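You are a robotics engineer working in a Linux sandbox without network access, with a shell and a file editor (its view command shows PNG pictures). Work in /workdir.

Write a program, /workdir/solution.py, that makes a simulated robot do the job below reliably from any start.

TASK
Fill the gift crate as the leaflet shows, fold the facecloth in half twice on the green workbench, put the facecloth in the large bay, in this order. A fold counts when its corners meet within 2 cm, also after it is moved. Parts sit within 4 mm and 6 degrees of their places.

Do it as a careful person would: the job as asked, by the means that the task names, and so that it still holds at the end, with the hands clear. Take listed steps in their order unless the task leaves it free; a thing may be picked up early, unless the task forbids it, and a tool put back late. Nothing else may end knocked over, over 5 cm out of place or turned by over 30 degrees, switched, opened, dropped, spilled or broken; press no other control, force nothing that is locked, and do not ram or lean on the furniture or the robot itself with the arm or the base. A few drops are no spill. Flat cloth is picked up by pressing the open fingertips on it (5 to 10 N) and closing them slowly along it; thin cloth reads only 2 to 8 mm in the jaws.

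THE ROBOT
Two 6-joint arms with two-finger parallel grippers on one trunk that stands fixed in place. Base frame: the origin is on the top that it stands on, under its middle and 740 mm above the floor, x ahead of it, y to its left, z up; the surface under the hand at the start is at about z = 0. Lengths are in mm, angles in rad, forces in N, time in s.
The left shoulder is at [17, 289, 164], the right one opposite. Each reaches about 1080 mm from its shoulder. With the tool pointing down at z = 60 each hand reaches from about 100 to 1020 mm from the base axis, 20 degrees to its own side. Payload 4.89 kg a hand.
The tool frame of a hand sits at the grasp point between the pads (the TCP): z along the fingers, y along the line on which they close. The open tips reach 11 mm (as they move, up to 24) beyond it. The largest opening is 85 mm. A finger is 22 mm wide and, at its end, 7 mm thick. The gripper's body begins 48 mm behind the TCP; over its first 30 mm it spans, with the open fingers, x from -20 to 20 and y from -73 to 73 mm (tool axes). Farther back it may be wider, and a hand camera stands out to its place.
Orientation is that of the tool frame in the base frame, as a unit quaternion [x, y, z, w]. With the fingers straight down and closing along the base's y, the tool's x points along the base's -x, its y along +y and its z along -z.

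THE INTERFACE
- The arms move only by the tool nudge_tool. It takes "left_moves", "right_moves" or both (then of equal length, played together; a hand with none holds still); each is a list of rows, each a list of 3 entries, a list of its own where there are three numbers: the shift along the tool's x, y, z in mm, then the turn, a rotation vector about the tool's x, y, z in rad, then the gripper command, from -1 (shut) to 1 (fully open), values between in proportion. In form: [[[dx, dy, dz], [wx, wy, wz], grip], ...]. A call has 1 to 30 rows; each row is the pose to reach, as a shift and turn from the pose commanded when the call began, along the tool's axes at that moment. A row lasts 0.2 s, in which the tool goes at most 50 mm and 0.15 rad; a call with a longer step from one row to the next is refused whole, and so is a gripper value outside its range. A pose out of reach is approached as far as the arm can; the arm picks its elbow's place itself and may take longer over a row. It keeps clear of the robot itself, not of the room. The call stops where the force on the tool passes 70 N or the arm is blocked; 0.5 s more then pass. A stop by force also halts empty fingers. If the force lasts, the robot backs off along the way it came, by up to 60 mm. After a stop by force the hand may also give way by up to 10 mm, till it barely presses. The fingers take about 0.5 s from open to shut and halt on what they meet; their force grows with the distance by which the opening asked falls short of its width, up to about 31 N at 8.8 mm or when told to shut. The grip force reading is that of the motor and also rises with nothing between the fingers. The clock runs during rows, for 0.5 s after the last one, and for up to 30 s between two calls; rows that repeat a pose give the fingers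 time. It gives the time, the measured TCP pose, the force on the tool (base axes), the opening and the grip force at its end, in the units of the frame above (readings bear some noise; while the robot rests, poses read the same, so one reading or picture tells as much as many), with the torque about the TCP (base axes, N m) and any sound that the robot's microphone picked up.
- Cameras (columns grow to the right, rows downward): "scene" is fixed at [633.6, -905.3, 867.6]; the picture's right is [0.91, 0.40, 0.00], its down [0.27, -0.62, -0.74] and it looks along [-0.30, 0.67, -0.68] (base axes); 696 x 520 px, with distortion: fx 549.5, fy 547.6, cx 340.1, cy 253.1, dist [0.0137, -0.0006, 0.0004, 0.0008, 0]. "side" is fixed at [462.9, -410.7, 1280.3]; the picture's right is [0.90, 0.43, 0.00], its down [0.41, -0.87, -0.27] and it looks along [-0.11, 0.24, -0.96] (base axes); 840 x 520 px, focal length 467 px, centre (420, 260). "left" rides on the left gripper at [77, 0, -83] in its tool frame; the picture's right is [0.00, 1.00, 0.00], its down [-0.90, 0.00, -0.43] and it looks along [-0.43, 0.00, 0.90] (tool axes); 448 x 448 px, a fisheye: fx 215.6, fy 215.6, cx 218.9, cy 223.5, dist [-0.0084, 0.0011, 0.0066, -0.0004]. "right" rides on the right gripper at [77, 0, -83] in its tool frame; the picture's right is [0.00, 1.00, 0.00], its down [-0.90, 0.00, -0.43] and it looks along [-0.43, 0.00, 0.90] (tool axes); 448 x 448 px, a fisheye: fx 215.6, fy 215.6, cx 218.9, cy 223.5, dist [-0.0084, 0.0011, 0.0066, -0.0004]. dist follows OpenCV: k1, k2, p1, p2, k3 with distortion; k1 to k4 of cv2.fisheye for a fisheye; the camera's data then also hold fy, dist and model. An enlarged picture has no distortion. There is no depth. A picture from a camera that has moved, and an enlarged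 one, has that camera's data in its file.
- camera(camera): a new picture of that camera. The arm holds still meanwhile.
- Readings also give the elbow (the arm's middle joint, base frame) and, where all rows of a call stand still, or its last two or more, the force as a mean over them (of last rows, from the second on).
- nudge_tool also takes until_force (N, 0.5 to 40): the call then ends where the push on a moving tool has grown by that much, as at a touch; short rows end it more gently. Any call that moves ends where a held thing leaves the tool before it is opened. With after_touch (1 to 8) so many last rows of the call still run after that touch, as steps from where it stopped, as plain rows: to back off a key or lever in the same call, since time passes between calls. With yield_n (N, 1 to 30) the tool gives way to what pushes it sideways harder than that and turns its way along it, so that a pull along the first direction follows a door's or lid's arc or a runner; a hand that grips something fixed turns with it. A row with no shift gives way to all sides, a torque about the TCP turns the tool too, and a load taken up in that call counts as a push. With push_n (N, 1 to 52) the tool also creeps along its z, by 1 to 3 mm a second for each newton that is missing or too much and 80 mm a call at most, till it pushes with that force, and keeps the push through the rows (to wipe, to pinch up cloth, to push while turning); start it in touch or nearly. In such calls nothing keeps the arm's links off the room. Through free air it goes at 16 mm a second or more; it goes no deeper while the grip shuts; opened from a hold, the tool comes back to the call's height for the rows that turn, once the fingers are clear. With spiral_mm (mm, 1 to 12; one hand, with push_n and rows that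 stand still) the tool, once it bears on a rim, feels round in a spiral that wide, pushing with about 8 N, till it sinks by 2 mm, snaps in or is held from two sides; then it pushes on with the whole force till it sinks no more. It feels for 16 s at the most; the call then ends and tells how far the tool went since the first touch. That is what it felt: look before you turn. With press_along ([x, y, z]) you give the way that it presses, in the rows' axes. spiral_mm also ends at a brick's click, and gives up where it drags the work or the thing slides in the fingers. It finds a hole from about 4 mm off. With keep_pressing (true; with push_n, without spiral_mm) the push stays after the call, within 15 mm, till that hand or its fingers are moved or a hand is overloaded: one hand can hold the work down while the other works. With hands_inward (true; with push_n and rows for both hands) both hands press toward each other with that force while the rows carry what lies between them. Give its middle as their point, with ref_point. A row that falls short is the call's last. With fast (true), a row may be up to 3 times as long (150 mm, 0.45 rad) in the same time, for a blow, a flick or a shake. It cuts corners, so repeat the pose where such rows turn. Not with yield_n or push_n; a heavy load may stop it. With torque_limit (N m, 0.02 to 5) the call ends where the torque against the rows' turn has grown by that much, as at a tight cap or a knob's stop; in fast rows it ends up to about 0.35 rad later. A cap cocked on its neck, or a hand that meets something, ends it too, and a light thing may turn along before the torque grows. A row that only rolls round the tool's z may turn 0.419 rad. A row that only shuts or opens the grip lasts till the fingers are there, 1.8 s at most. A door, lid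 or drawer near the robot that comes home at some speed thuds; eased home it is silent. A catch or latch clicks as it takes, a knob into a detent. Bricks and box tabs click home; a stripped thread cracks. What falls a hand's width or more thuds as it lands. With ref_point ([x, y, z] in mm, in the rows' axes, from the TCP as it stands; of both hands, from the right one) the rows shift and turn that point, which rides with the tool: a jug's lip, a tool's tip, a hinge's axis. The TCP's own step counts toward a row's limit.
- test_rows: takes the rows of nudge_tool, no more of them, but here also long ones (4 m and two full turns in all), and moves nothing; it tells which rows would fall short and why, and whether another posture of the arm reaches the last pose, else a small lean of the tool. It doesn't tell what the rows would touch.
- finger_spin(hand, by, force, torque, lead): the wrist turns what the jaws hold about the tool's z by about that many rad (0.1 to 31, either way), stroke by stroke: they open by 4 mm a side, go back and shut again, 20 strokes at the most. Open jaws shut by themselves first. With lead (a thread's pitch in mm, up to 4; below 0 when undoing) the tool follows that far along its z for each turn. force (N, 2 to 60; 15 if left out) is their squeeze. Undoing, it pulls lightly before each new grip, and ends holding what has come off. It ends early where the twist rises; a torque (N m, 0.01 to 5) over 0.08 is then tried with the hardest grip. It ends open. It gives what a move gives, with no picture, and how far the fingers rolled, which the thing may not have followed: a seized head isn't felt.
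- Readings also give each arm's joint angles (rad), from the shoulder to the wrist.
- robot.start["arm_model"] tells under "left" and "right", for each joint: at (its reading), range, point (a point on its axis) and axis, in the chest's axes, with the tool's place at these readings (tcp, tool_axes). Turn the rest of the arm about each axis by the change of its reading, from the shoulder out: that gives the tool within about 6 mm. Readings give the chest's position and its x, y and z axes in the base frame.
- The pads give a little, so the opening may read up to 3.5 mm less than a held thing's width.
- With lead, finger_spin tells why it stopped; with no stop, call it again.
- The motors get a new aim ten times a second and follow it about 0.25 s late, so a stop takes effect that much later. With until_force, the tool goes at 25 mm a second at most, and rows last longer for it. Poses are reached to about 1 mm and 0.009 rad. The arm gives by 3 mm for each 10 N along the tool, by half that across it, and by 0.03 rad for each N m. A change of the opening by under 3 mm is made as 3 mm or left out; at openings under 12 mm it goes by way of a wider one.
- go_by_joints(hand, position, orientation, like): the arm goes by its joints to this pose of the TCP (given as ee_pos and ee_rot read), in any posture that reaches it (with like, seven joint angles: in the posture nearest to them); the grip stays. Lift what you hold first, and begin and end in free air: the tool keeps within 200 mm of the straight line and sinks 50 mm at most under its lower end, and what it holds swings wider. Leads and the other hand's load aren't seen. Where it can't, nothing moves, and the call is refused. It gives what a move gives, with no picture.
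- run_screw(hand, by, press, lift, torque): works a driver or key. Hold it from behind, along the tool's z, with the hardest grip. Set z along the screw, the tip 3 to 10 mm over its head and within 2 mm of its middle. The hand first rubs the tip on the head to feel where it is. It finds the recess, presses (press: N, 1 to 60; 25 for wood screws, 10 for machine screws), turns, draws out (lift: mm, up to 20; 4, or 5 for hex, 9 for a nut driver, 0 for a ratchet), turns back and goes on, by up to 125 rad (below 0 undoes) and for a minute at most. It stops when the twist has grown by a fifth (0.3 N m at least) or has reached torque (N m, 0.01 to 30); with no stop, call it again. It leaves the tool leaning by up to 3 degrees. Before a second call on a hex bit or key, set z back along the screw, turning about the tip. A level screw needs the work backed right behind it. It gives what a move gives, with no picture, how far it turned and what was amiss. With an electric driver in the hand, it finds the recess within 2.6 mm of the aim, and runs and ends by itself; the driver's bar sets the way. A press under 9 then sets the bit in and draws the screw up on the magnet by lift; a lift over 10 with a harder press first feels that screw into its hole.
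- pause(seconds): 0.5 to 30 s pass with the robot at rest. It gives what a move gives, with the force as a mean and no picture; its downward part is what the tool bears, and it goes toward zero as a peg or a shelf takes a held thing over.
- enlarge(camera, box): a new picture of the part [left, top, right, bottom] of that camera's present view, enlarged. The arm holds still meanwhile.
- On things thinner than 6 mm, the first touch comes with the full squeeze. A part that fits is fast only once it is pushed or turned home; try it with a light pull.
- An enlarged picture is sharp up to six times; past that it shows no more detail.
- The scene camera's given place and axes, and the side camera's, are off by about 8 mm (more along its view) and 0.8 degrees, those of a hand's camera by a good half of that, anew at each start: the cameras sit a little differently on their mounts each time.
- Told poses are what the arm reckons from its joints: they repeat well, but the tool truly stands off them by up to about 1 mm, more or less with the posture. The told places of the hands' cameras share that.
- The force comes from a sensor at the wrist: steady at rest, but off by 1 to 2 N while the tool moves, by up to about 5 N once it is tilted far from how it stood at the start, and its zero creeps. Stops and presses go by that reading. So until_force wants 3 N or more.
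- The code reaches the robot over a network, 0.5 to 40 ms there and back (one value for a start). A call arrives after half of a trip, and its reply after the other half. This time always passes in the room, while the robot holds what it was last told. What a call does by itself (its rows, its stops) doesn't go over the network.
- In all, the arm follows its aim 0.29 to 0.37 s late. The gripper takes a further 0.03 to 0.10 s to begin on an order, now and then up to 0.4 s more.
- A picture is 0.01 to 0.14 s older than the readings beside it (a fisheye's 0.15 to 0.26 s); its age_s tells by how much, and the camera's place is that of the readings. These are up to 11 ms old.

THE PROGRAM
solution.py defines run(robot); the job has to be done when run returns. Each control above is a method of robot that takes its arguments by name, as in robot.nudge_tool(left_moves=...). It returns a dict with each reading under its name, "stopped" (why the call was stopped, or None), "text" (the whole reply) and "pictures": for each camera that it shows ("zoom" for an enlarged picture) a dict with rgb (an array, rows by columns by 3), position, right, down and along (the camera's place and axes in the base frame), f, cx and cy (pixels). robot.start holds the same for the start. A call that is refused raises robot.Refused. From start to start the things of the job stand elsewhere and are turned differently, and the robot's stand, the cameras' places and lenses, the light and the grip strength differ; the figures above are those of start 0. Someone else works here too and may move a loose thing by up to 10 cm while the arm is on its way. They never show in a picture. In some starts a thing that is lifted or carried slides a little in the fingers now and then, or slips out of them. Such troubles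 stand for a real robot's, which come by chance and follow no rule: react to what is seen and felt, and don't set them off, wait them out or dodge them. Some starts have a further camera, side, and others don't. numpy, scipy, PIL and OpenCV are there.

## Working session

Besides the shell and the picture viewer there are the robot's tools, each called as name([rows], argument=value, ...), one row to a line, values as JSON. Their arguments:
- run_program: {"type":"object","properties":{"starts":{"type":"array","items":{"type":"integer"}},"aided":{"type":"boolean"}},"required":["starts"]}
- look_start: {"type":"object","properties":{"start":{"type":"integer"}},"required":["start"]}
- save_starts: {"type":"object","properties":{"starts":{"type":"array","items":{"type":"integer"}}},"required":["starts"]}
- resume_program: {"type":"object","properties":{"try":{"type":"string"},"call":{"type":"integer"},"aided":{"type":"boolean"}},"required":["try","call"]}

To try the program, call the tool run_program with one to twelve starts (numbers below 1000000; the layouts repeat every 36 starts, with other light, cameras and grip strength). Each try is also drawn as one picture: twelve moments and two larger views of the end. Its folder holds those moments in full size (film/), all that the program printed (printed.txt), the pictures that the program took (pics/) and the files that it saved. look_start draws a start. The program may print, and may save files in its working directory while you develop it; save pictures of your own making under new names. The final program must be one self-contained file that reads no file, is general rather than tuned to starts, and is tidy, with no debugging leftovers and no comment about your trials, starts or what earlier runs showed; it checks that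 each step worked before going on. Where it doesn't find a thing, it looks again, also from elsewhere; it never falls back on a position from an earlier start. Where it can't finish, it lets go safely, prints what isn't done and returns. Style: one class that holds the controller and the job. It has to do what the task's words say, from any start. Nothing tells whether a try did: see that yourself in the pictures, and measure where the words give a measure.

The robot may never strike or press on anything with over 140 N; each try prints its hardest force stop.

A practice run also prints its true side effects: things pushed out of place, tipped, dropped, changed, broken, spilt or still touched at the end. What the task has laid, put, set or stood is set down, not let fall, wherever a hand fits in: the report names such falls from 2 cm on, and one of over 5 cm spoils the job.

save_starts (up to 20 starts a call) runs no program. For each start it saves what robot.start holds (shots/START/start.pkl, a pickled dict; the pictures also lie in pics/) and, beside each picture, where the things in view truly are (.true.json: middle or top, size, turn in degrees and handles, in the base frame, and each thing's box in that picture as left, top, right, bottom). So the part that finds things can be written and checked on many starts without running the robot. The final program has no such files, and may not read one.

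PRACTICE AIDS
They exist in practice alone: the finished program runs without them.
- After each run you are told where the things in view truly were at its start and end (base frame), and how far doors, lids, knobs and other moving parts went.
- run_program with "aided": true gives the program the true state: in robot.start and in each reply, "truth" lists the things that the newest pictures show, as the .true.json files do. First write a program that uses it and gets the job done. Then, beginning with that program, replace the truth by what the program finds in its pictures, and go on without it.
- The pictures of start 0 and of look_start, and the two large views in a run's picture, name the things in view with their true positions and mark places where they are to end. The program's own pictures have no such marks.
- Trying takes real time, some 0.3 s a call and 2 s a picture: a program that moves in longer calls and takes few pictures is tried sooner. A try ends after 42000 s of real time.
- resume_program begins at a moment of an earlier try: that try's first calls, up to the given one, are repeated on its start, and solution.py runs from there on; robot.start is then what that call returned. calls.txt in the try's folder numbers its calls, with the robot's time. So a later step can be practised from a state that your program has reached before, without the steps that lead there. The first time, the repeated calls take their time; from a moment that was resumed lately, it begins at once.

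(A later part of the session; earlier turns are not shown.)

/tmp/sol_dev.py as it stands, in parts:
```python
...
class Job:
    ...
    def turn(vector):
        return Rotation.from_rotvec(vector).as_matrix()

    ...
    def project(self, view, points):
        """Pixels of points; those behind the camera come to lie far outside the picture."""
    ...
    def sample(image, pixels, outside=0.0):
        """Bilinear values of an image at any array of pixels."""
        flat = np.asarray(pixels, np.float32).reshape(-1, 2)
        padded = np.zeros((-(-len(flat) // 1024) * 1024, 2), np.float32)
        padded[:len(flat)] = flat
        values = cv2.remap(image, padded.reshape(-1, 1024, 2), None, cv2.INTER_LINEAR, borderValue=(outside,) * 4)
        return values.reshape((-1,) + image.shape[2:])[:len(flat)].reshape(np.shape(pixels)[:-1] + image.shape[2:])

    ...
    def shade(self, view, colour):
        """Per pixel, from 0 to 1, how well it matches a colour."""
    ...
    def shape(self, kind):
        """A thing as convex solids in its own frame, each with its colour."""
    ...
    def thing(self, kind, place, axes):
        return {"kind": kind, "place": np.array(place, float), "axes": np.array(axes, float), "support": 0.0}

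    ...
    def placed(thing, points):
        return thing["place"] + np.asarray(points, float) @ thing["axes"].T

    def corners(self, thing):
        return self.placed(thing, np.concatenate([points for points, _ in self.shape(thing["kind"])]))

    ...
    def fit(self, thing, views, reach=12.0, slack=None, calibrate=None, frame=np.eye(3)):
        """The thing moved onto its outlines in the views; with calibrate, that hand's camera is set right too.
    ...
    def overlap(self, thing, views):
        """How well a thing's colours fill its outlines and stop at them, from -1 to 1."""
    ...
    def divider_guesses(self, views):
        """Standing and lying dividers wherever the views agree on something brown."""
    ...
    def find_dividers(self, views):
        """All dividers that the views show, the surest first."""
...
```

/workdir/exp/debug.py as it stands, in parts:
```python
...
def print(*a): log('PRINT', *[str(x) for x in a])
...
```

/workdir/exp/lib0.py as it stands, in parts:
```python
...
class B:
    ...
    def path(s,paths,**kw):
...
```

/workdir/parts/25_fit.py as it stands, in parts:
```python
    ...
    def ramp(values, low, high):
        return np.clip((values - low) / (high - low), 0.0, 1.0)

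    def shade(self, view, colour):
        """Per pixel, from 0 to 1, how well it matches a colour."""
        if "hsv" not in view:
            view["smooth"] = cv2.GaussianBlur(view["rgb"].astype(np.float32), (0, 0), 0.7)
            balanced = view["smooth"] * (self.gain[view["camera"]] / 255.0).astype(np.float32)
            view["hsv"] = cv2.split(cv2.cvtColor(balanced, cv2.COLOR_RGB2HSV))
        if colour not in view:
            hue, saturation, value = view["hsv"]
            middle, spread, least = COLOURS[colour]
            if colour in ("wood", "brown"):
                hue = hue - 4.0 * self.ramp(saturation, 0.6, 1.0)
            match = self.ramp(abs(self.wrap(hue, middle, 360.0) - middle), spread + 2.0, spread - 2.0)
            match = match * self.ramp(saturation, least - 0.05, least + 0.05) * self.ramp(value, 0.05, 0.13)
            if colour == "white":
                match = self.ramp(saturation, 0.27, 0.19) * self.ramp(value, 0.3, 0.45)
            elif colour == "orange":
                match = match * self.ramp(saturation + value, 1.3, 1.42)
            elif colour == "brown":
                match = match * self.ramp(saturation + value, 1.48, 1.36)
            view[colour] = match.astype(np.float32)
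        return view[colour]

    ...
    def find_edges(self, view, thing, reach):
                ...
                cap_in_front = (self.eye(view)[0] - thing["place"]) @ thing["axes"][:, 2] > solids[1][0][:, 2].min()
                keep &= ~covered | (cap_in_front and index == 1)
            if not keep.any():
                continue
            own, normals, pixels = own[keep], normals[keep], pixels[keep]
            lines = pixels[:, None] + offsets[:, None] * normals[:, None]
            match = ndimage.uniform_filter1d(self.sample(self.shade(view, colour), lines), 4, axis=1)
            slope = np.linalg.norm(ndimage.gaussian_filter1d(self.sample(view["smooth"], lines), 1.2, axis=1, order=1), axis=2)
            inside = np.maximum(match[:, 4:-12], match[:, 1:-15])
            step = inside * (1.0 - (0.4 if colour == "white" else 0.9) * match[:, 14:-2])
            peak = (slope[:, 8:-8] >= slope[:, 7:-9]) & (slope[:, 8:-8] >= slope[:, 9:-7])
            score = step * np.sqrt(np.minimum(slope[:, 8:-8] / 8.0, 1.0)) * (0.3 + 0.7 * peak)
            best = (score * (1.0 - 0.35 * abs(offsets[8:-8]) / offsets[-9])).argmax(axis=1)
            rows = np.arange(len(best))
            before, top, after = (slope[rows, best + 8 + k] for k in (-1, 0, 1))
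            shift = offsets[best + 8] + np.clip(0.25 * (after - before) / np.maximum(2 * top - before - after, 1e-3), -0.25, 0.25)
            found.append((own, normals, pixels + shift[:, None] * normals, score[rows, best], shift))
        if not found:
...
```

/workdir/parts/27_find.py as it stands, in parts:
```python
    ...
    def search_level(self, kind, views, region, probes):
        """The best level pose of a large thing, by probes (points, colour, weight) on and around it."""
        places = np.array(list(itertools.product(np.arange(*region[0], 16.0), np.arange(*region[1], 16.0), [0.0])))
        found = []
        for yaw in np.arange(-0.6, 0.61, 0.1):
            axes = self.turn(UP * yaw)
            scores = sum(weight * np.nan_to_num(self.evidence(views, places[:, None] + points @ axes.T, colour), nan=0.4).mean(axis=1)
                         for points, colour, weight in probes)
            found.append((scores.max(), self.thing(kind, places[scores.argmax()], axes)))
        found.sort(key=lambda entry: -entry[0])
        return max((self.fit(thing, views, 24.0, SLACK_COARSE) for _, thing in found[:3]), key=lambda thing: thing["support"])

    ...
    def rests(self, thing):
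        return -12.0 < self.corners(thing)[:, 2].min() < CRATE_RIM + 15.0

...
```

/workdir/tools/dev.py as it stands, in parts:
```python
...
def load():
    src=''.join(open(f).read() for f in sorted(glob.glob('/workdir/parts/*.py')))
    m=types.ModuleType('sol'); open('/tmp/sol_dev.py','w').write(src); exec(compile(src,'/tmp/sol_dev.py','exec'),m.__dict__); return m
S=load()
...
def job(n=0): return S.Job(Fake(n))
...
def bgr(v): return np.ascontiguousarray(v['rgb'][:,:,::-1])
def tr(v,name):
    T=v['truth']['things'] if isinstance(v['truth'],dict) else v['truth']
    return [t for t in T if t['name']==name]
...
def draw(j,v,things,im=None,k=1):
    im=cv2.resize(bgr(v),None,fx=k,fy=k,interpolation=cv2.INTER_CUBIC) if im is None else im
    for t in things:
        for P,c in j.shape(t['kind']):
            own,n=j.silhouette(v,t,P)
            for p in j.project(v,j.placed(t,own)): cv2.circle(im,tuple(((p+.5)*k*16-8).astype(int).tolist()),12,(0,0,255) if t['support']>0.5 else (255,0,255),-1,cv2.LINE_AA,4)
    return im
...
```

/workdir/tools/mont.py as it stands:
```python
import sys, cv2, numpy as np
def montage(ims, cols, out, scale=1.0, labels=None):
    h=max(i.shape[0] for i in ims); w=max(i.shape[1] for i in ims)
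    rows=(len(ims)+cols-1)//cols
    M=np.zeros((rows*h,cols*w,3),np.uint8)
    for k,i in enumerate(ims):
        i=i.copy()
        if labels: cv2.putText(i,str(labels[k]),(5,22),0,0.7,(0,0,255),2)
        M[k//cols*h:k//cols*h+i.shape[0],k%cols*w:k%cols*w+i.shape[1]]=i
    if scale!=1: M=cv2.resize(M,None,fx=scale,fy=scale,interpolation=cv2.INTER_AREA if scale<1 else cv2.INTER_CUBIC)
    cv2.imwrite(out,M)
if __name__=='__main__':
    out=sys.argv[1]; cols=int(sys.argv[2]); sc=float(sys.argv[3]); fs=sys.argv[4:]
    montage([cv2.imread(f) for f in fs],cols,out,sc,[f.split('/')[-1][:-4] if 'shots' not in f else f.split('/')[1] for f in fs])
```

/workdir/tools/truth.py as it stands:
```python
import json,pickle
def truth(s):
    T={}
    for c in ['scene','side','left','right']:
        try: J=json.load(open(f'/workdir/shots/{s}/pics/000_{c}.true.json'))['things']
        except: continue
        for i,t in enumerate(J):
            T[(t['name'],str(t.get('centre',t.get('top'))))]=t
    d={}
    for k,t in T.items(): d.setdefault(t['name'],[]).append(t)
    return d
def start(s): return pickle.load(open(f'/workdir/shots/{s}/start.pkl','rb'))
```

View /workdir/view/a.png

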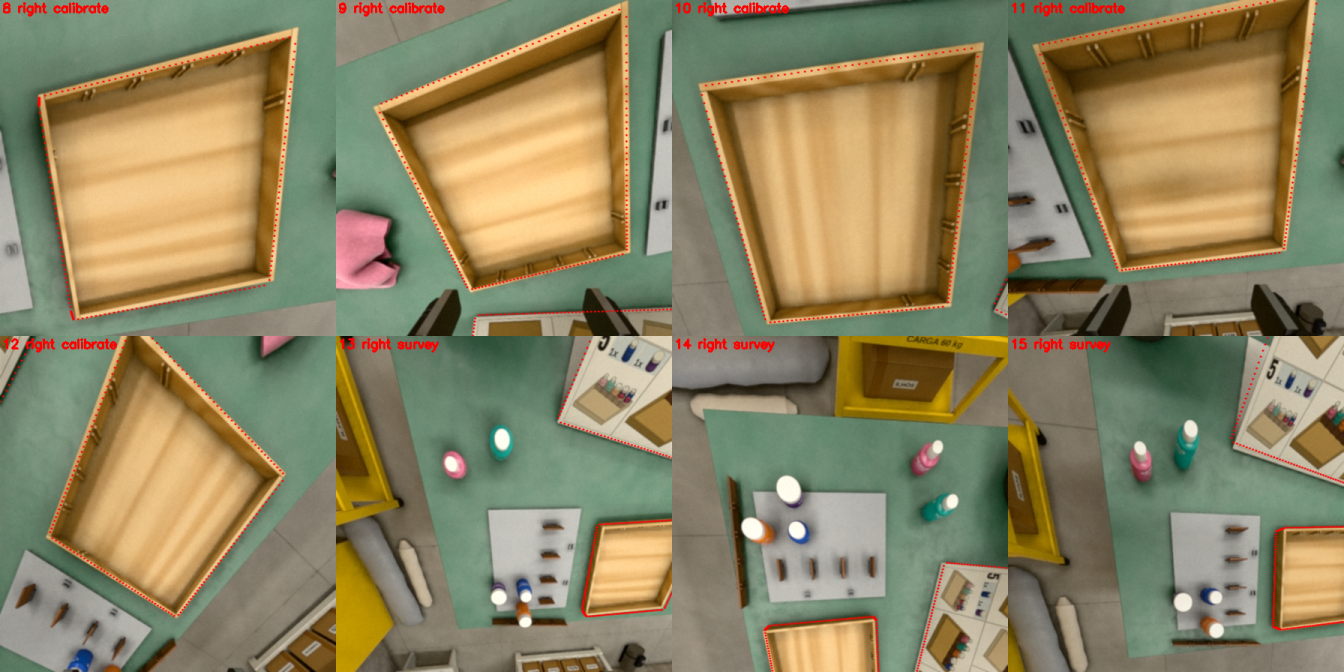

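```bash
cd /workdir/tools && cat > t_x.py <<'E'
from dev import *
run='/workdir/runs/014_start7'; j=job(7)
for ids in ([13,14,15],range(16,23)):
    V=[pickle.load(open(run+'/v%03d.pkl'%i,'rb')) for i in ids]; j.mount=V[0]['mount']; j.gain=V[0]['gain']; print(j.mount,j.gain)
    print(tr(V[0],'long divider'))
    G=j.divider_guesses(V)
    for g in G:
        if g['place'][0]>700:
            f=j.fit(g,V,9.0); print(g['kind'],g['place'],g['axes'][:,0],g['axes'][:,2],round(j.overlap(g,V),2),'->',f['place'],round(f['support'],2),round(j.overlap(f,V),2))
    t=j.thing('long',[727,-286,18],j.turn([0,0,np.radians(84)])); f=j.fit(t,V,9.0); print('true',f['place'],f['axes'][:,2],f['support'],j.overlap(f,V),[round(j.fit(f,[v],3.0,S.SLACK_NEAR)['support'],2) for v in V])
ims=[]
for v in V[:4]: ims+= [draw(j,v,[f]), cv2.cvtColor((j.shade(v,'brown')*255).astype(np.uint8),cv2.COLOR_GRAY2BGR)]
montage(ims,4,'/workdir/view/a.png',0.9)
E
python3 t_x.py
```

```text
{'left': array([-0.84, -3.14,  7.06, -0.  , -0.01,  0.01]), 'right': array([ 0.84,  0.2 ,  4.54,  0.01, -0.01,  0.02])} {'left': array([1.  , 1.  , 1.02]), 'right': array([1.  , 1.  , 1.04])}
[{'name': 'long divider', 'centre': [727.0, -286.0, 18.0], 'size': [245.0, 11.0, 36.0], 'yaw': 84.0, 'tilt': 0, 'foot_top_z': [0.0, 36.0]}]
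long [ 733.96 -227.39   22.  ] [0.1  0.99 0.  ] [0. 0. 1.] 0.24 -> [ 736.69 -230.47   22.83] 0.14 0.31
long [ 728.28 -281.36   22.  ] [0.1  0.99 0.  ] [0. 0. 1.] 0.37 -> [ 729.39 -287.     21.81] 0.19 0.43
long [ 739.64 -173.42   22.  ] [0.1  0.99 0.  ] [0. 0. 1.] 0.23 -> [ 744.9  -163.49   21.54] 0.12 0.21
true [ 725.98 -289.45   13.89] [0.07 0.06 1.  ] 0.18994413407821228 0.26369550824165344 [np.float64(0.28), np.float64(0.23), np.float64(0.21)]
{'left': array([-0.84, -3.14,  7.06, -0.  , -0.01,  0.01]), 'right': array([ 0.84,  0.2 ,  4.54,  0.01, -0.01,  0.02])} {'left': array([1.  , 1.  , 1.02]), 'right': array([1.  , 1.  , 1.04])}
[{'name': 'long divider', 'centre': [727.0, -286.0, 18.0], 'size': [245.0, 11.0, 36.0], 'yaw': 84.0, 'tilt': 0, 'foot_top_z': [0.0, 36.0]}]
long [ 733.55 -228.58   22.  ] [0.12 0.99 0.  ] [0. 0. 1.] 0.24 -> [ 737.98 -237.72    9.2 ] 0.2 0.34
long [ 727.07 -283.67   22.  ] [0.12 0.99 0.  ] [0. 0. 1.] 0.35 -> [ 725.6  -291.78   13.75] 0.25 0.26
long [ 740.03 -173.49   22.  ] [0.12 0.99 0.  ] [0. 0. 1.] 0.2 -> [ 742.9  -166.52   13.85] 0.09 0.24
true [ 725.66 -292.15   13.17] [0.04 0.02 1.  ] 0.24408468244084683 0.2546173334121704 [np.float64(0.5), np.float64(0.2), np.float64(0.33), np.float64(0.35), np.float64(0.03), np.float64(0.09), np.float64(0.32)]
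```

View /workdir/view/a.png

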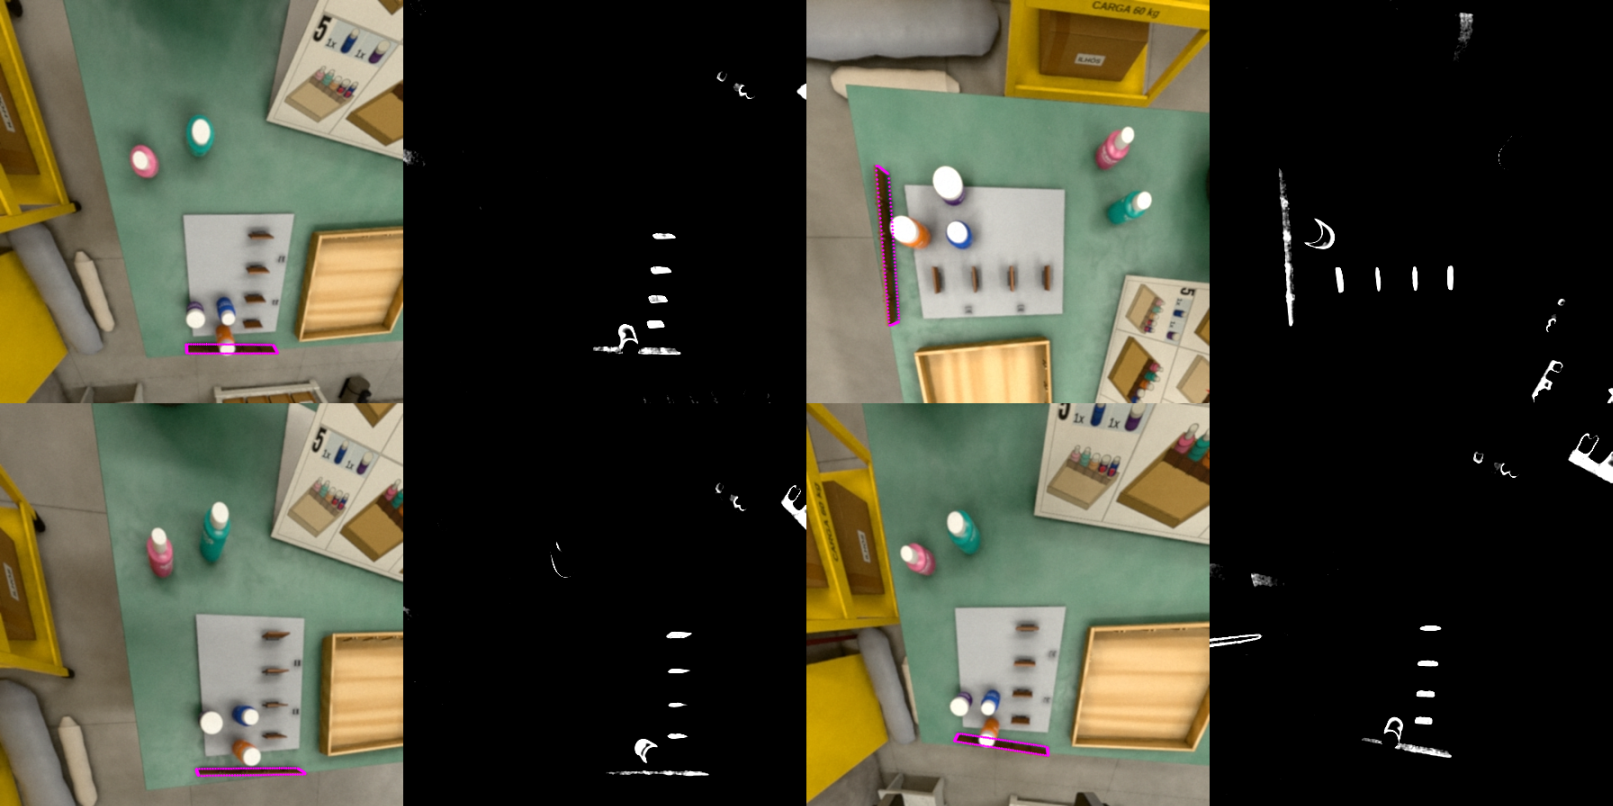

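```bash
cd /workdir/tools && cat > t_x.py <<'E'
from dev import *
run='/workdir/runs/014_start7'; j=job(7); ims=[]
for i in (13,14,15,17):
    v=pickle.load(open(run+'/v%03d.pkl'%i,'rb')); j.mount=v['mount']; j.gain=v['gain']
    t=j.thing('long',[727,-286,18],j.turn([0,0,np.radians(84)]))
    j.shade(v,'brown')
    for z in (-10,0,10):
        p=j.project(v,j.placed(t,[[x,0,z] for x in np.linspace(-110,110,23)]))
        print(i,z,[np.percentile(j.sample(c,p),[20,50,80]).round(2).tolist() for c in v['hsv']])
    p=j.project(v,j.corners(t)); a=np.maximum(p.min(0)-10,0).astype(int); b=(p.max(0)+10).astype(int)
    c=bgr(v)[a[1]:b[1],a[0]:b[0]]
    if c.shape[0]>c.shape[1]: c=np.rot90(c)
    c=cv2.resize(np.ascontiguousarray(c),(1000,int(1000*c.shape[0]/c.shape[1])),interpolation=cv2.INTER_CUBIC); ims.append(np.clip(c*1.5,0,255).astype(np.uint8))
cv2.imwrite('/workdir/view/a.png',np.vstack(ims))
E
python3 t_x.py
```

```text
13 -10 [[32.22, 33.58, 34.38], [0.43, 0.95, 0.95], [0.18, 0.23, 0.47]]
13 0 [[30.3, 31.03, 34.32], [0.46, 0.81, 0.85], [0.23, 0.29, 0.36]]
13 10 [[27.34, 28.53, 35.33], [0.33, 0.38, 0.4], [0.4, 0.51, 0.56]]
14 -10 [[38.3, 41.69, 47.38], [0.72, 0.76, 0.89], [0.14, 0.17, 0.22]]
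14 0 [[33.2, 34.08, 34.77], [0.89, 0.91, 0.93], [0.19, 0.22, 0.26]]
14 10 [[30.14, 33.17, 33.74], [0.8, 0.9, 0.93], [0.2, 0.26, 0.28]]
15 -10 [[31.53, 33.12, 34.41], [0.78, 0.84, 0.85], [0.2, 0.22, 0.25]]
15 0 [[28.65, 31.07, 31.62], [0.64, 0.7, 0.73], [0.26, 0.29, 0.33]]
15 10 [[27.52, 29.73, 31.54], [0.45, 0.48, 0.52], [0.36, 0.39, 0.45]]
17 -10 [[38.67, 41.44, 42.67], [0.77, 0.82, 0.9], [0.18, 0.2, 0.24]]
17 0 [[33.53, 34.38, 35.2], [0.89, 0.92, 0.93], [0.21, 0.25, 0.29]]
17 10 [[32.35, 33.59, 34.14], [0.86, 0.9, 0.92], [0.23, 0.27, 0.3]]
```

View /workdir/view/a.png

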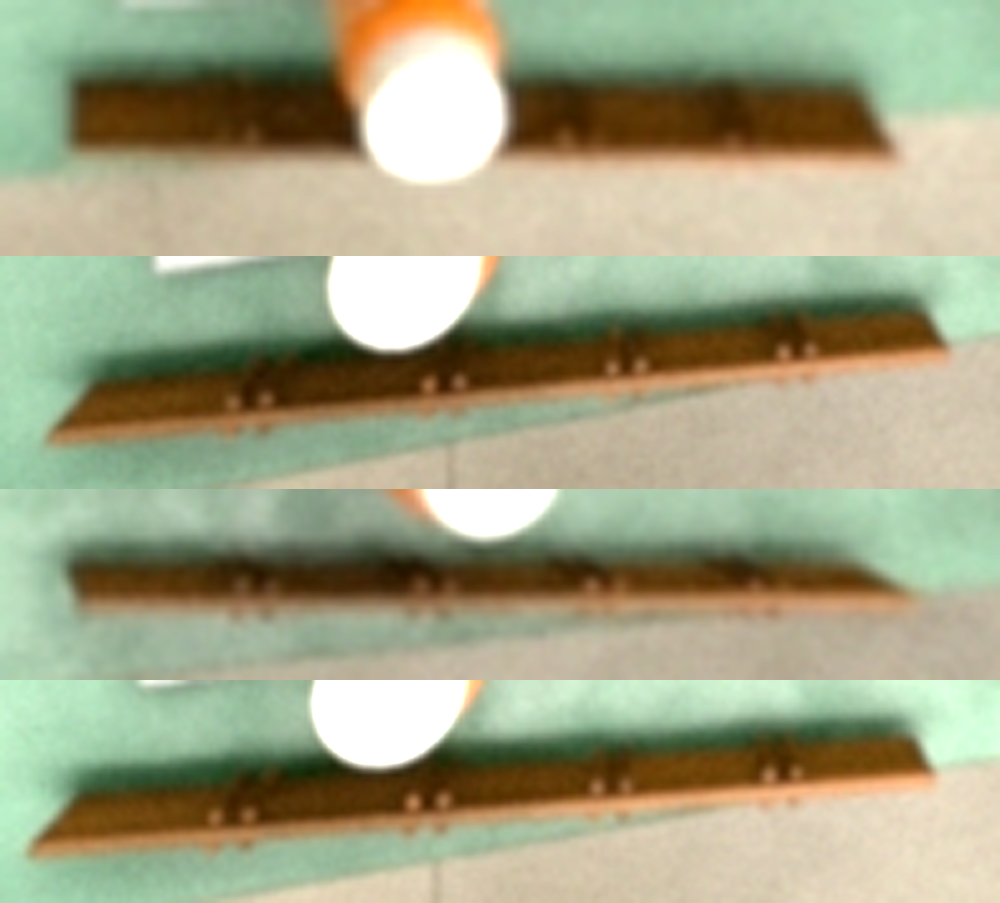

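```bash
cd /workdir && python3 - <<'E'
import re
p='parts/25_fit.py'; s=open(p).read()
s=s.replace("""                hue = hue - 4.0 * self.ramp(saturation, 0.6, 1.0)
""","""                hue = hue - 4.0 * self.ramp(saturation, 0.6, 1.0)
            if colour == "brown":
                hue = hue - np.clip(hue - middle, 0.0, 11.0 * self.ramp(value, 0.36, 0.18))
""")
open(p,'w').write(s)
E
cd tools && cat > t_div.py <<'E'
from dev import *
import os
runs=sorted(glob.glob('/workdir/runs/014_*')+glob.glob('/workdir/runs/013_*')+glob.glob('/workdir/runs/011_start[45]')) if len(sys.argv)<2 else ['/workdir/runs/'+a for a in sys.argv[1:]]
for run in runs:
    s=int(run.split('start')[1]); j=job(s%36); V=[]
    for i in range(11,22):
        v=pickle.load(open(run+'/v%03d.pkl'%i,'rb'))
        if v['tag']=='survey': V.append(v)
    j.mount=V[0]['mount']; j.gain=V[0]['gain']
    T={}
    for v in V:
        for t in tr(v,'long divider')+tr(v,'short divider'): T[tuple(t['centre'])]=t
    F=j.find_dividers(V); out=[]
    for f in F:
        d=min(np.linalg.norm((f['place']-c)[:2]) for c in T)
        out.append('%s %.0f s%.2f'%(f['kind'][0],d,f['support'])+(' @%s'%f['place'] if d>15 else ''))
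    print(os.path.basename(run),len(V),out)
E
time python3 t_div.py
```

```text
011_start4 3 ['l 3 s0.72', 's 4 s0.79', 's 3 s0.71', 's 3 s0.60', 's 3 s0.73']
011_start5 3 ['l 4 s0.94', 's 2 s0.75', 's 4 s0.78', 's 2 s0.62', 's 4 s0.70']
013_start0 1 ['s 3 s0.92', 's 2 s0.91', 'l 23 s0.65 @[ 535.49 -243.2    22.14]', 's 1 s0.88', 's 0 s0.76', 'l 304 s0.52 @[232.67 -37.4    6.63]', 's 133 s0.51 @[ 300.37 -376.45   21.32]']
013_start11 2 ['l 5 s0.90', 's 4 s0.83', 's 4 s0.78', 's 3 s0.77', 's 4 s0.76']
013_start12 1 ['s 2 s0.95', 's 3 s0.93', 's 3 s0.87', 'l 3 s0.86', 's 2 s0.80']
013_start29 3 ['l 3 s0.84', 's 3 s0.65', 's 3 s0.71', 's 2 s0.64', 's 3 s0.56']
013_start32 3 ['l 2 s0.63', 's 2 s0.74', 's 1 s0.70', 's 2 s0.75', 's 1 s0.72']
013_start9 3 ['s 2 s0.83', 's 2 s0.76', 's 2 s0.77', 's 2 s0.71']
014_start0 1 ['s 2 s0.89', 's 2 s0.86', 'l 1 s0.69', 's 1 s0.87', 's 2 s0.70']
014_start32 3 ['l 2 s0.88', 's 2 s0.76', 's 2 s0.76', 's 3 s0.76', 's 1 s0.71']
014_start34 3 ['s 1 s0.78', 'l 2 s0.68', 's 1 s0.68', 's 1 s0.72', 's 1 s0.62']
014_start7 3 ['s 2 s0.64', 's 3 s0.64', 's 5 s0.60']
real	0m25.764s
user	0m25.577s
sys	0m0.424s
```

```bash
cd /workdir/tools && cat > t_x.py <<'E'
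from dev import *
for run,s in (('014_start7',7),('013_start9',9)):
  run='/workdir/runs/'+run; j=job(s); ims=[] if s==7 else ims
  V=[v for v in (pickle.load(open(run+'/v%03d.pkl'%i,'rb')) for i in range(11,22)) if v['tag']=='survey']; j.mount=V[0]['mount']; j.gain=V[0]['gain']; print(j.mount['right'].round(3).tolist())
  T=[t for v in V for t in tr(v,'long divider')][0]; print(T)
  G=j.divider_guesses(V); best=None
  for g in G:
        if g['kind']=='long':
            f=j.fit(g,V,9.0); print(g['kind'],g['place'],g['axes'][:,0],g['axes'][:,2],round(j.overlap(g,V),2),'->',f['place'],f['axes'][:,2],round(f['support'],2),round(j.overlap(f,V),2),[round(float(j.fit(f,[v],3.0,S.SLACK_NEAR)['support']),2) for v in V])
            if best is None or f['support']>best['support']: best=f
  for v in V:
    p=j.project(v,j.corners(best)); a=np.maximum(p.min(0)-10,0).astype(int); b=(p.max(0)+10).astype(int)
    for im,k in ((draw(j,v,[best],k=4),4),(cv2.cvtColor((j.shade(v,'brown')*255).astype(np.uint8),cv2.COLOR_GRAY2BGR),1)):
        c=im[a[1]*k:b[1]*k,a[0]*k:b[0]*k]
        if c.shape[0]>c.shape[1]: c=np.rot90(c)
        ims.append(cv2.resize(np.ascontiguousarray(c),(600,150),interpolation=cv2.INTER_CUBIC))
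montage(ims,2,'/workdir/view/a.png',1)
E
python3 t_x.py
```

```text
[0.836, 0.199, 4.54, 0.006, -0.012, 0.019]
{'name': 'long divider', 'centre': [727.0, -286.0, 18.0], 'size': [245.0, 11.0, 36.0], 'yaw': 84.0, 'tilt': 0, 'foot_top_z': [0.0, 36.0]}
long [ 723.69 -287.33   22.  ] [0.13 0.99 0.  ] [0. 0. 1.] 0.58 -> [ 728.23 -288.46    3.07] [ 0.15 -0.04  0.99] 0.43 0.46 [0.73, 0.43, 0.41]
long [ 731.25 -230.85   22.  ] [0.16 0.99 0.  ] [0. 0. 1.] 0.3 -> [ 730.43 -234.31   16.44] [ 0.05 -0.05  1.  ] 0.14 0.25 [0.19, 0.2, 0.36]
long [ 722.58 -285.75   22.  ] [0.16 0.99 0.  ] [0. 0. 1.] 0.53 -> [ 723.04 -291.23    9.85] [0.02 0.05 1.  ] 0.48 0.38 [0.75, 0.12, 0.69]
long [ 739.91 -175.96   22.  ] [0.16 0.99 0.  ] [0. 0. 1.] 0.34 -> [ 739.91 -168.09   18.12] [ 0.03 -0.12  0.99] 0.1 0.26 [0.25, 0.1, 0.17]
long [ 731.67 -285.5     7.  ] [0.13 0.99 0.  ] [ 0.99 -0.13  0.  ] 0.23 -> [ 726.09 -291.33    5.07] [ 0.98 -0.07 -0.2 ] 0.25 0.33 [0.52, 0.16, 0.11]
[1.418, -0.275, 8.284, 0.011, -0.007, 0.007]
{'name': 'long divider', 'centre': [485.0, -146.0, 13.0], 'size': [245.0, 11.0, 36.0], 'yaw': 3.0, 'tilt': 72, 'foot_top_z': [-1.0, 28.0]}
long [ 494.04 -146.6    22.  ] [1.   0.04 0.  ] [0. 0. 1.] 0.36 -> [ 487.12 -156.56   21.16] [-0.    0.11  0.99] 0.48 0.67 [0.49, 0.51, 0.48]
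long [ 491.46 -145.73   22.  ] [1.   0.05 0.  ] [0. 0. 1.] 0.36 -> [ 487.16 -156.56   21.4 ] [-0.    0.11  0.99] 0.47 0.67 [0.49, 0.51, 0.48]
long [208.42   4.16   7.  ] [0.1 1.  0. ] [ 1.  -0.1  0. ] 0.12 -> [205.17   4.86   7.11] [ 0.98 -0.2   0.03] 0.18 0.21 [0.0, 0.32, 0.18]
long [202.35 -56.55   7.  ] [0.1 1.  0. ] [ 1.  -0.1  0. ] 0.08 -> [191.4  -57.73   7.32] [ 0.98 -0.19  0.04] 0.16 0.2 [0.0, 0.26, 0.2]
long [214.49  64.86   7.  ] [0.1 1.  0. ] [ 1.  -0.1  0. ] 0.18 -> [217.68  63.05   7.01] [ 0.98 -0.19  0.01] 0.21 0.2 [0.0, 0.46, 0.18]
long [ 495.31 -136.65    7.  ] [1.   0.04 0.  ] [ 0.04 -1.    0.  ] 0.88 -> [ 487.52 -140.37   10.55] [ 0.08 -0.99 -0.1 ] 0.45 0.95 [0.66, 0.55, 0.47]
long [ 492.96 -138.68    7.  ] [1.   0.04 0.  ] [ 0.04 -1.    0.  ] 0.96 -> [ 487.51 -140.32   10.64] [ 0.08 -0.99 -0.1 ] 0.46 0.95 [0.65, 0.54, 0.46]
```

View /workdir/view/a.png

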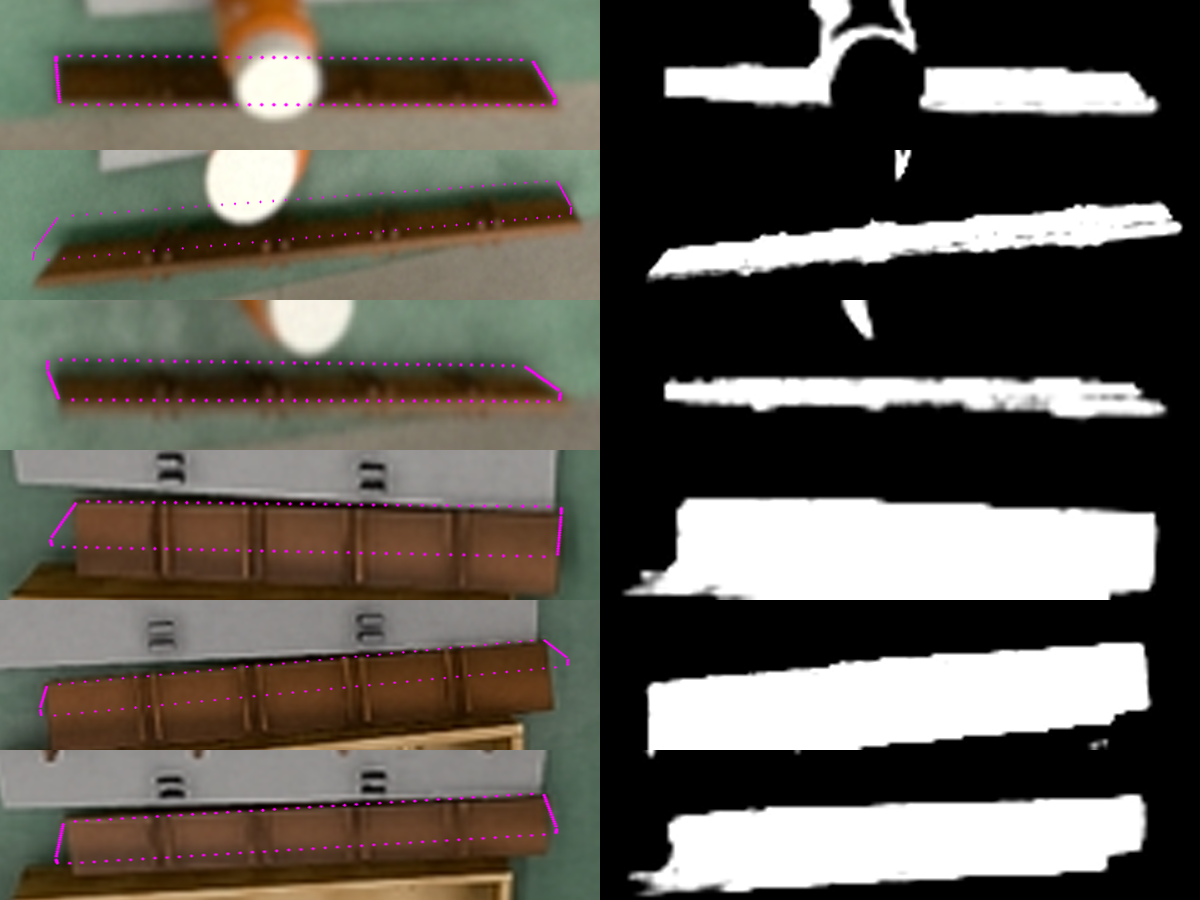

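```bash
cd /workdir && python3 - <<'E'
p='parts/25_fit.py'; s=open(p).read()
s=s.replace("11.0 * self.ramp(value, 0.36, 0.18)","8.0 * self.ramp(value, 0.36, 0.2)")
s=s.replace("""            inside = np.maximum(match[:, 4:-12], match[:, 1:-15])
""","""            dark = self.ramp(self.sample(view["hsv"][2], lines), 0.3, 0.18)
            slope = slope + 40.0 * dark * np.maximum(-ndimage.gaussian_filter1d(match, 1.2, axis=1, order=1), 0.0)
            inside = np.maximum(match[:, 4:-12], match[:, 1:-15])
""")
open(p,'w').write(s)
p='parts/27_find.py'; s=open(p).read()
s=s.replace("""        found = []
        for thing in sorted(fits, key=lambda thing: -thing["support"] - self.overlap(thing, views) - 0.3 * (thing["kind"] == "long")):
            if thing["support"] > 0.5 and self.rests(thing) and not any(self.inside(other, thing["place"], 19.0) for other in found):
""","""        found = []
        for thing in sorted(fits, key=lambda thing: -thing["support"] - self.overlap(thing, views) - 0.3 * (thing["kind"] == "long")):
            sure = thing["support"] > 0.5 or thing["support"] + self.overlap(thing, views) > 1.0
            if sure and self.rests(thing) and not any(self.inside(other, thing["place"], 19.0) for other in found):
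""")
open(p,'w').write(s)
E
cd tools; python3 t_x.py; sed -i 's/range(11,22)/range(11,24)/; s/if v\[.tag.\]==.survey.: V/if v["tag"]=="survey" and len(V)<3: V/' t_div.py; python3 t_div.py
```

```text
[0.836, 0.199, 4.54, 0.006, -0.012, 0.019]
{'name': 'long divider', 'centre': [727.0, -286.0, 18.0], 'size': [245.0, 11.0, 36.0], 'yaw': 84.0, 'tilt': 0, 'foot_top_z': [0.0, 36.0]}
long [ 723.88 -287.18   22.  ] [0.13 0.99 0.  ] [0. 0. 1.] 0.56 -> [ 729.44 -288.33    7.26] [0.03 0.01 1.  ] 0.52 0.6 [0.66, 0.51, 0.57]
long [ 731.44 -230.89   22.  ] [0.16 0.99 0.  ] [0. 0. 1.] 0.29 -> [ 733.27 -228.12   19.99] [-0.07 -0.05  1.  ] 0.19 0.36 [0.13, 0.34, 0.42]
long [ 722.77 -285.78   22.  ] [0.16 0.99 0.  ] [0. 0. 1.] 0.52 -> [ 725.81 -290.29    9.44] [-0.1   0.04  0.99] 0.57 0.53 [0.79, 0.59, 0.81]
long [ 740.11 -175.99   22.  ] [0.16 0.99 0.  ] [0. 0. 1.] 0.33 -> [ 740.41 -165.59   17.12] [-0.02 -0.13  0.99] 0.2 0.32 [0.33, 0.1, 0.2]
long [ 731.83 -285.52    7.  ] [0.13 0.99 0.  ] [ 0.99 -0.13  0.  ] 0.21 -> [ 728.37 -290.7     5.88] [ 0.91 -0.1  -0.41] 0.3 0.39 [0.66, 0.16, 0.18]
[1.418, -0.275, 8.284, 0.011, -0.007, 0.007]
{'name': 'long divider', 'centre': [485.0, -146.0, 13.0], 'size': [245.0, 11.0, 36.0], 'yaw': 3.0, 'tilt': 72, 'foot_top_z': [-1.0, 28.0]}
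long [ 491.47 -146.2    22.  ] [1.   0.04 0.  ] [0. 0. 1.] 0.37 -> [ 486.58 -156.62   20.84] [-0.02  0.12  0.99] 0.48 0.67 [0.49, 0.52, 0.43]
long [ 490.17 -145.92   22.  ] [1.   0.04 0.  ] [0. 0. 1.] 0.37 -> [ 486.58 -156.7    21.16] [-0.02  0.12  0.99] 0.48 0.67 [0.49, 0.52, 0.43]
long [207.99   3.14   7.  ] [0.11 0.99 0.  ] [ 0.99 -0.11  0.  ] 0.1 -> [204.47   3.89   7.05] [ 0.98 -0.21  0.04] 0.16 0.2 [0.0, 0.31, 0.16]
long [201.13 -58.6    7.  ] [0.11 0.99 0.  ] [ 0.99 -0.11  0.  ] 0.09 -> [190.21 -60.71   7.24] [ 0.98 -0.19  0.04] 0.16 0.19 [0.0, 0.25, 0.2]
long [214.85  64.88   7.  ] [0.11 0.99 0.  ] [ 0.99 -0.11  0.  ] 0.19 -> [217.    60.95   6.68] [ 0.98 -0.2   0.04] 0.21 0.2 [0.0, 0.5, 0.16]
long [ 491.65 -136.78    7.  ] [1.   0.04 0.  ] [ 0.04 -1.    0.  ] 0.95 -> [ 487.08 -140.78   11.4 ] [ 0.07 -0.99 -0.12] 0.46 0.96 [0.63, 0.52, 0.48]
long [ 490.49 -138.78    7.  ] [1.   0.04 0.  ] [ 0.04 -1.    0.  ] 0.98 -> [ 487.12 -140.43   10.78] [ 0.07 -0.99 -0.12] 0.44 0.96 [0.67, 0.52, 0.46]
011_start4 3 ['l 3 s0.74', 's 4 s0.80', 's 3 s0.62', 's 3 s0.65', 's 3 s0.76', 's 446 s0.67 @[ 558.32 -635.25   23.04]']
011_start5 3 ['l 4 s0.96', 's 2 s0.72', 's 4 s0.77', 's 2 s0.62', 's 4 s0.68', 's 338 s0.43 @[245.71  28.52  22.59]']
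013_start0 1 ['s 3 s0.92', 's 2 s0.91', 'l 1 s0.68', 's 1 s0.87', 's 0 s0.76', 'l 304 s0.52 @[232.78 -37.06   6.68]', 's 133 s0.51 @[ 300.31 -376.47   21.38]']
013_start11 2 ['l 5 s0.92', 's 4 s0.81', 's 4 s0.85', 's 3 s0.85', 's 4 s0.82']
013_start12 1 ['s 2 s0.92', 's 3 s0.89', 'l 3 s0.89', 's 3 s0.84', 's 2 s0.79', 's 307 s0.54 @[ 600.73 -596.61   21.81]', 's 364 s0.44 @[ 399.27 -653.51   23.23]']
013_start29 3 ['l 4 s0.82', 's 3 s0.65', 's 3 s0.70', 's 2 s0.67', 's 3 s0.56']
013_start32 3 ['l 2 s0.62', 's 2 s0.71', 's 1 s0.68', 's 1 s0.74', 's 2 s0.75']
013_start9 3 ['s 2 s0.82', 'l 6 s0.46', 's 2 s0.80', 's 3 s0.80', 's 2 s0.74', 's 403 s0.46 @[194.03 132.51  24.35]']
014_start0 1 ['s 2 s0.89', 's 2 s0.83', 'l 29 s0.65 @[ 529.37 -242.82   22.08]', 's 1 s0.87', 's 2 s0.71']
014_start32 3 ['l 2 s0.91', 's 2 s0.75', 's 1 s0.78', 's 1 s0.77', 's 1 s0.75']
014_start34 3 ['l 1 s0.71', 's 1 s0.79', 's 1 s0.68', 's 1 s0.71', 's 1 s0.63']
014_start7 3 ['s 2 s0.60', 's 3 s0.65', 'l 4 s0.57', 's 5 s0.59', 's 3 s0.49']
```

```bash
cd /workdir; cat tools/cv.py; ls runs/007_start26 | head -30; cut -c1-250 runs/007_start26/log.txt | head -40; python3 - <<'E'
import json
J=json.load(open('/workdir/shots/0/pics/000_side.true.json'))
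for t in J['things']:
    if 'cloth' in t['name'] or 'bench' in t['name']: print(t)
E
```

```text
from dev import *
def ortho(j,v,c,half=260,res=1.0,z=5):
    g=np.arange(-half,half,res); X=np.stack(np.broadcast_arrays(c[0]+g[:,None],c[1]+g[None,:],z),-1)
    return j.sample(bgr(v),j.project(v,X)), (lambda p:(int((p[1]-c[1]+half)/res),int((p[0]-c[0]+half)/res)))
if __name__=='__main__':
    j=job(0); rows=[]; n=int(sys.argv[2])
    for r in sorted(glob.glob('/workdir/runs/'+sys.argv[1]+'*')):
        ims=[]
        for v in views(r):
            t=tr(v,'facecloth')
            if not t or v['model']=='fisheye': im=cv2.resize(bgr(v),(260,260))
            else:
                im,px=ortho(j,v,t[0]['centre'],res=2); o=j.cloth_outline(v)
                for i,k in enumerate(t[0]['own_corners']): cv2.circle(im,px(k),3,(255,0,0),-1 if k[2]>5 else 1)
                if o is not None:
                    for q in j.cloth_tips(o): cv2.line(im,px(q['point']),px(q['point']+30*q['inward']),(0,0,0))
            cv2.putText(im,r.split('start')[1]+' '+v['tag'],(3,14),0,.5,(0,0,255),1); ims.append(im)
        rows+=(ims+[np.zeros((260,260,3),np.uint8)]*n)[:n]
    montage(rows,n,'/workdir/view/a.png')
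calls.txt
film
film.png
log.txt
pics
printed.txt
solution.py
v001.pkl
v002.pkl
v003.pkl
v004.pkl
v005.pkl
heap 1 call 2 1.7 [[474.0, 231.0, 4.0], [553.0, 287.0, 3.0], [535.0, 448.0, 3.0], [453.0, 223.0, 3.0]] 0.3 70.0
5 9.7 pinch 23.4 left [512.7, 422.7, 26.8, -0.0, -0.0, 1.06] [2.0, -0.9, 7.8] 8.0 24.0
laid 2 call 12 28.0 [[452.0, 454.0, 3.0], [558.0, 282.0, 4.0], [513.0, 80.0, 12.0], [610.0, 270.0, 3.0]] 0.41 50.0
15 41.5 pinch 20.1 right [503.8, 107.9, 24.1, 0.0, -0.0, 1.74] [-0.7, 0.1, 7.2] 4.6 30.5
18 47.9 pinch 28.0 left [573.5, 277.3, 31.0, 0.0, -0.01, -0.18] [-0.5, 1.4, 9.3] 8.7 40.9
body 1.0 1.74 2.36 -0.18 0.79
20 52.8 left [365.5, 345.3, 348.7, -0.04, 0.01, 0.78] [-0.7, -28.5, 1.4] 7.6 39.0
20 52.8 right [364.2, 114.8, 350.0, 0.02, -0.0, 2.35] [1.0, 28.0, -3.1] 5.3 33.2
[[295.0, 363.0, 121.0], [377.0, 346.0, 287.0], [384.0, 94.0, 342.0], [396.0, 366.0, 322.0]]
flat 4 call 26 69.3 [[421.0, 399.0, 3.0], [399.0, 100.0, 4.0], [691.0, 98.0, 3.0], [712.0, 367.0, 3.0]] 0.93 28.0
var 0
29 76.7 pinch 19.1 left [672.2, 234.3, 28.9, -0.0, -0.0, -0.06] [-0.6, -2.1, 7.5] 8.0 27.4
fold 5 call 34 88.5 [[414.0, 387.0, 3.0], [405.0, 89.0, 4.0], [513.0, 245.0, 41.0], [519.0, 238.0, 25.0]] 0.39 60.0
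{'name': 'facecloth', 'centre': [432.0, 234.0, 25.0], 'corners': [[427.0, 130.0, 25.0], [506.0, 363.0, 3.0], [415.0, 356.0, 30.0], [335.0, 197.0, 4.0]], 'top_z': 68.0, 'own_corners': [[378.0, 186.0, 3.0], [482.0, 209.0, 3.0], [506.0, 363.0, 3.0], [335.0, 197.0, 4.0]], 'lies_open': 0.29, 'box': [465, 145, 538, 213]}
{'name': 'green workbench', 'top': [300.0, 30.0, 0.0], 'size': [1190.0, 790.0], 'yaw': 90.0}
```

```bash
cd /workdir/tools && cat > t_x.py <<'E'
from dev import *
ims=[]
for s in (3,11,17,26,29,30,33,39):
    v=pickle.load(open('/workdir/runs/007_start%d/v001.pkl'%s,'rb')); j=job(s); t=tr(v,'facecloth')[0]; c=np.array(t['centre'])
    g=np.stack(np.meshgrid(c[0]-np.arange(-190,190,1.0),c[1]-np.arange(-190,190,1.0),[10.0],indexing='ij'),-1)[:,:,0]
    im=j.sample(bgr(v),j.project(v,g))
    for i,k in enumerate(t['own_corners']):
        p=(int(c[1]-k[1]+190),int(c[0]-k[0]+190)); cv2.circle(im,p,3,(255,0,0),-1); cv2.putText(im,'%d z%d'%(i,k[2]),p,0,.45,(0,0,0),1)
    ims.append(im)
montage(ims,4,'/workdir/view/a.png',1)
E
python3 t_x.py
```

```text
(no output)
```

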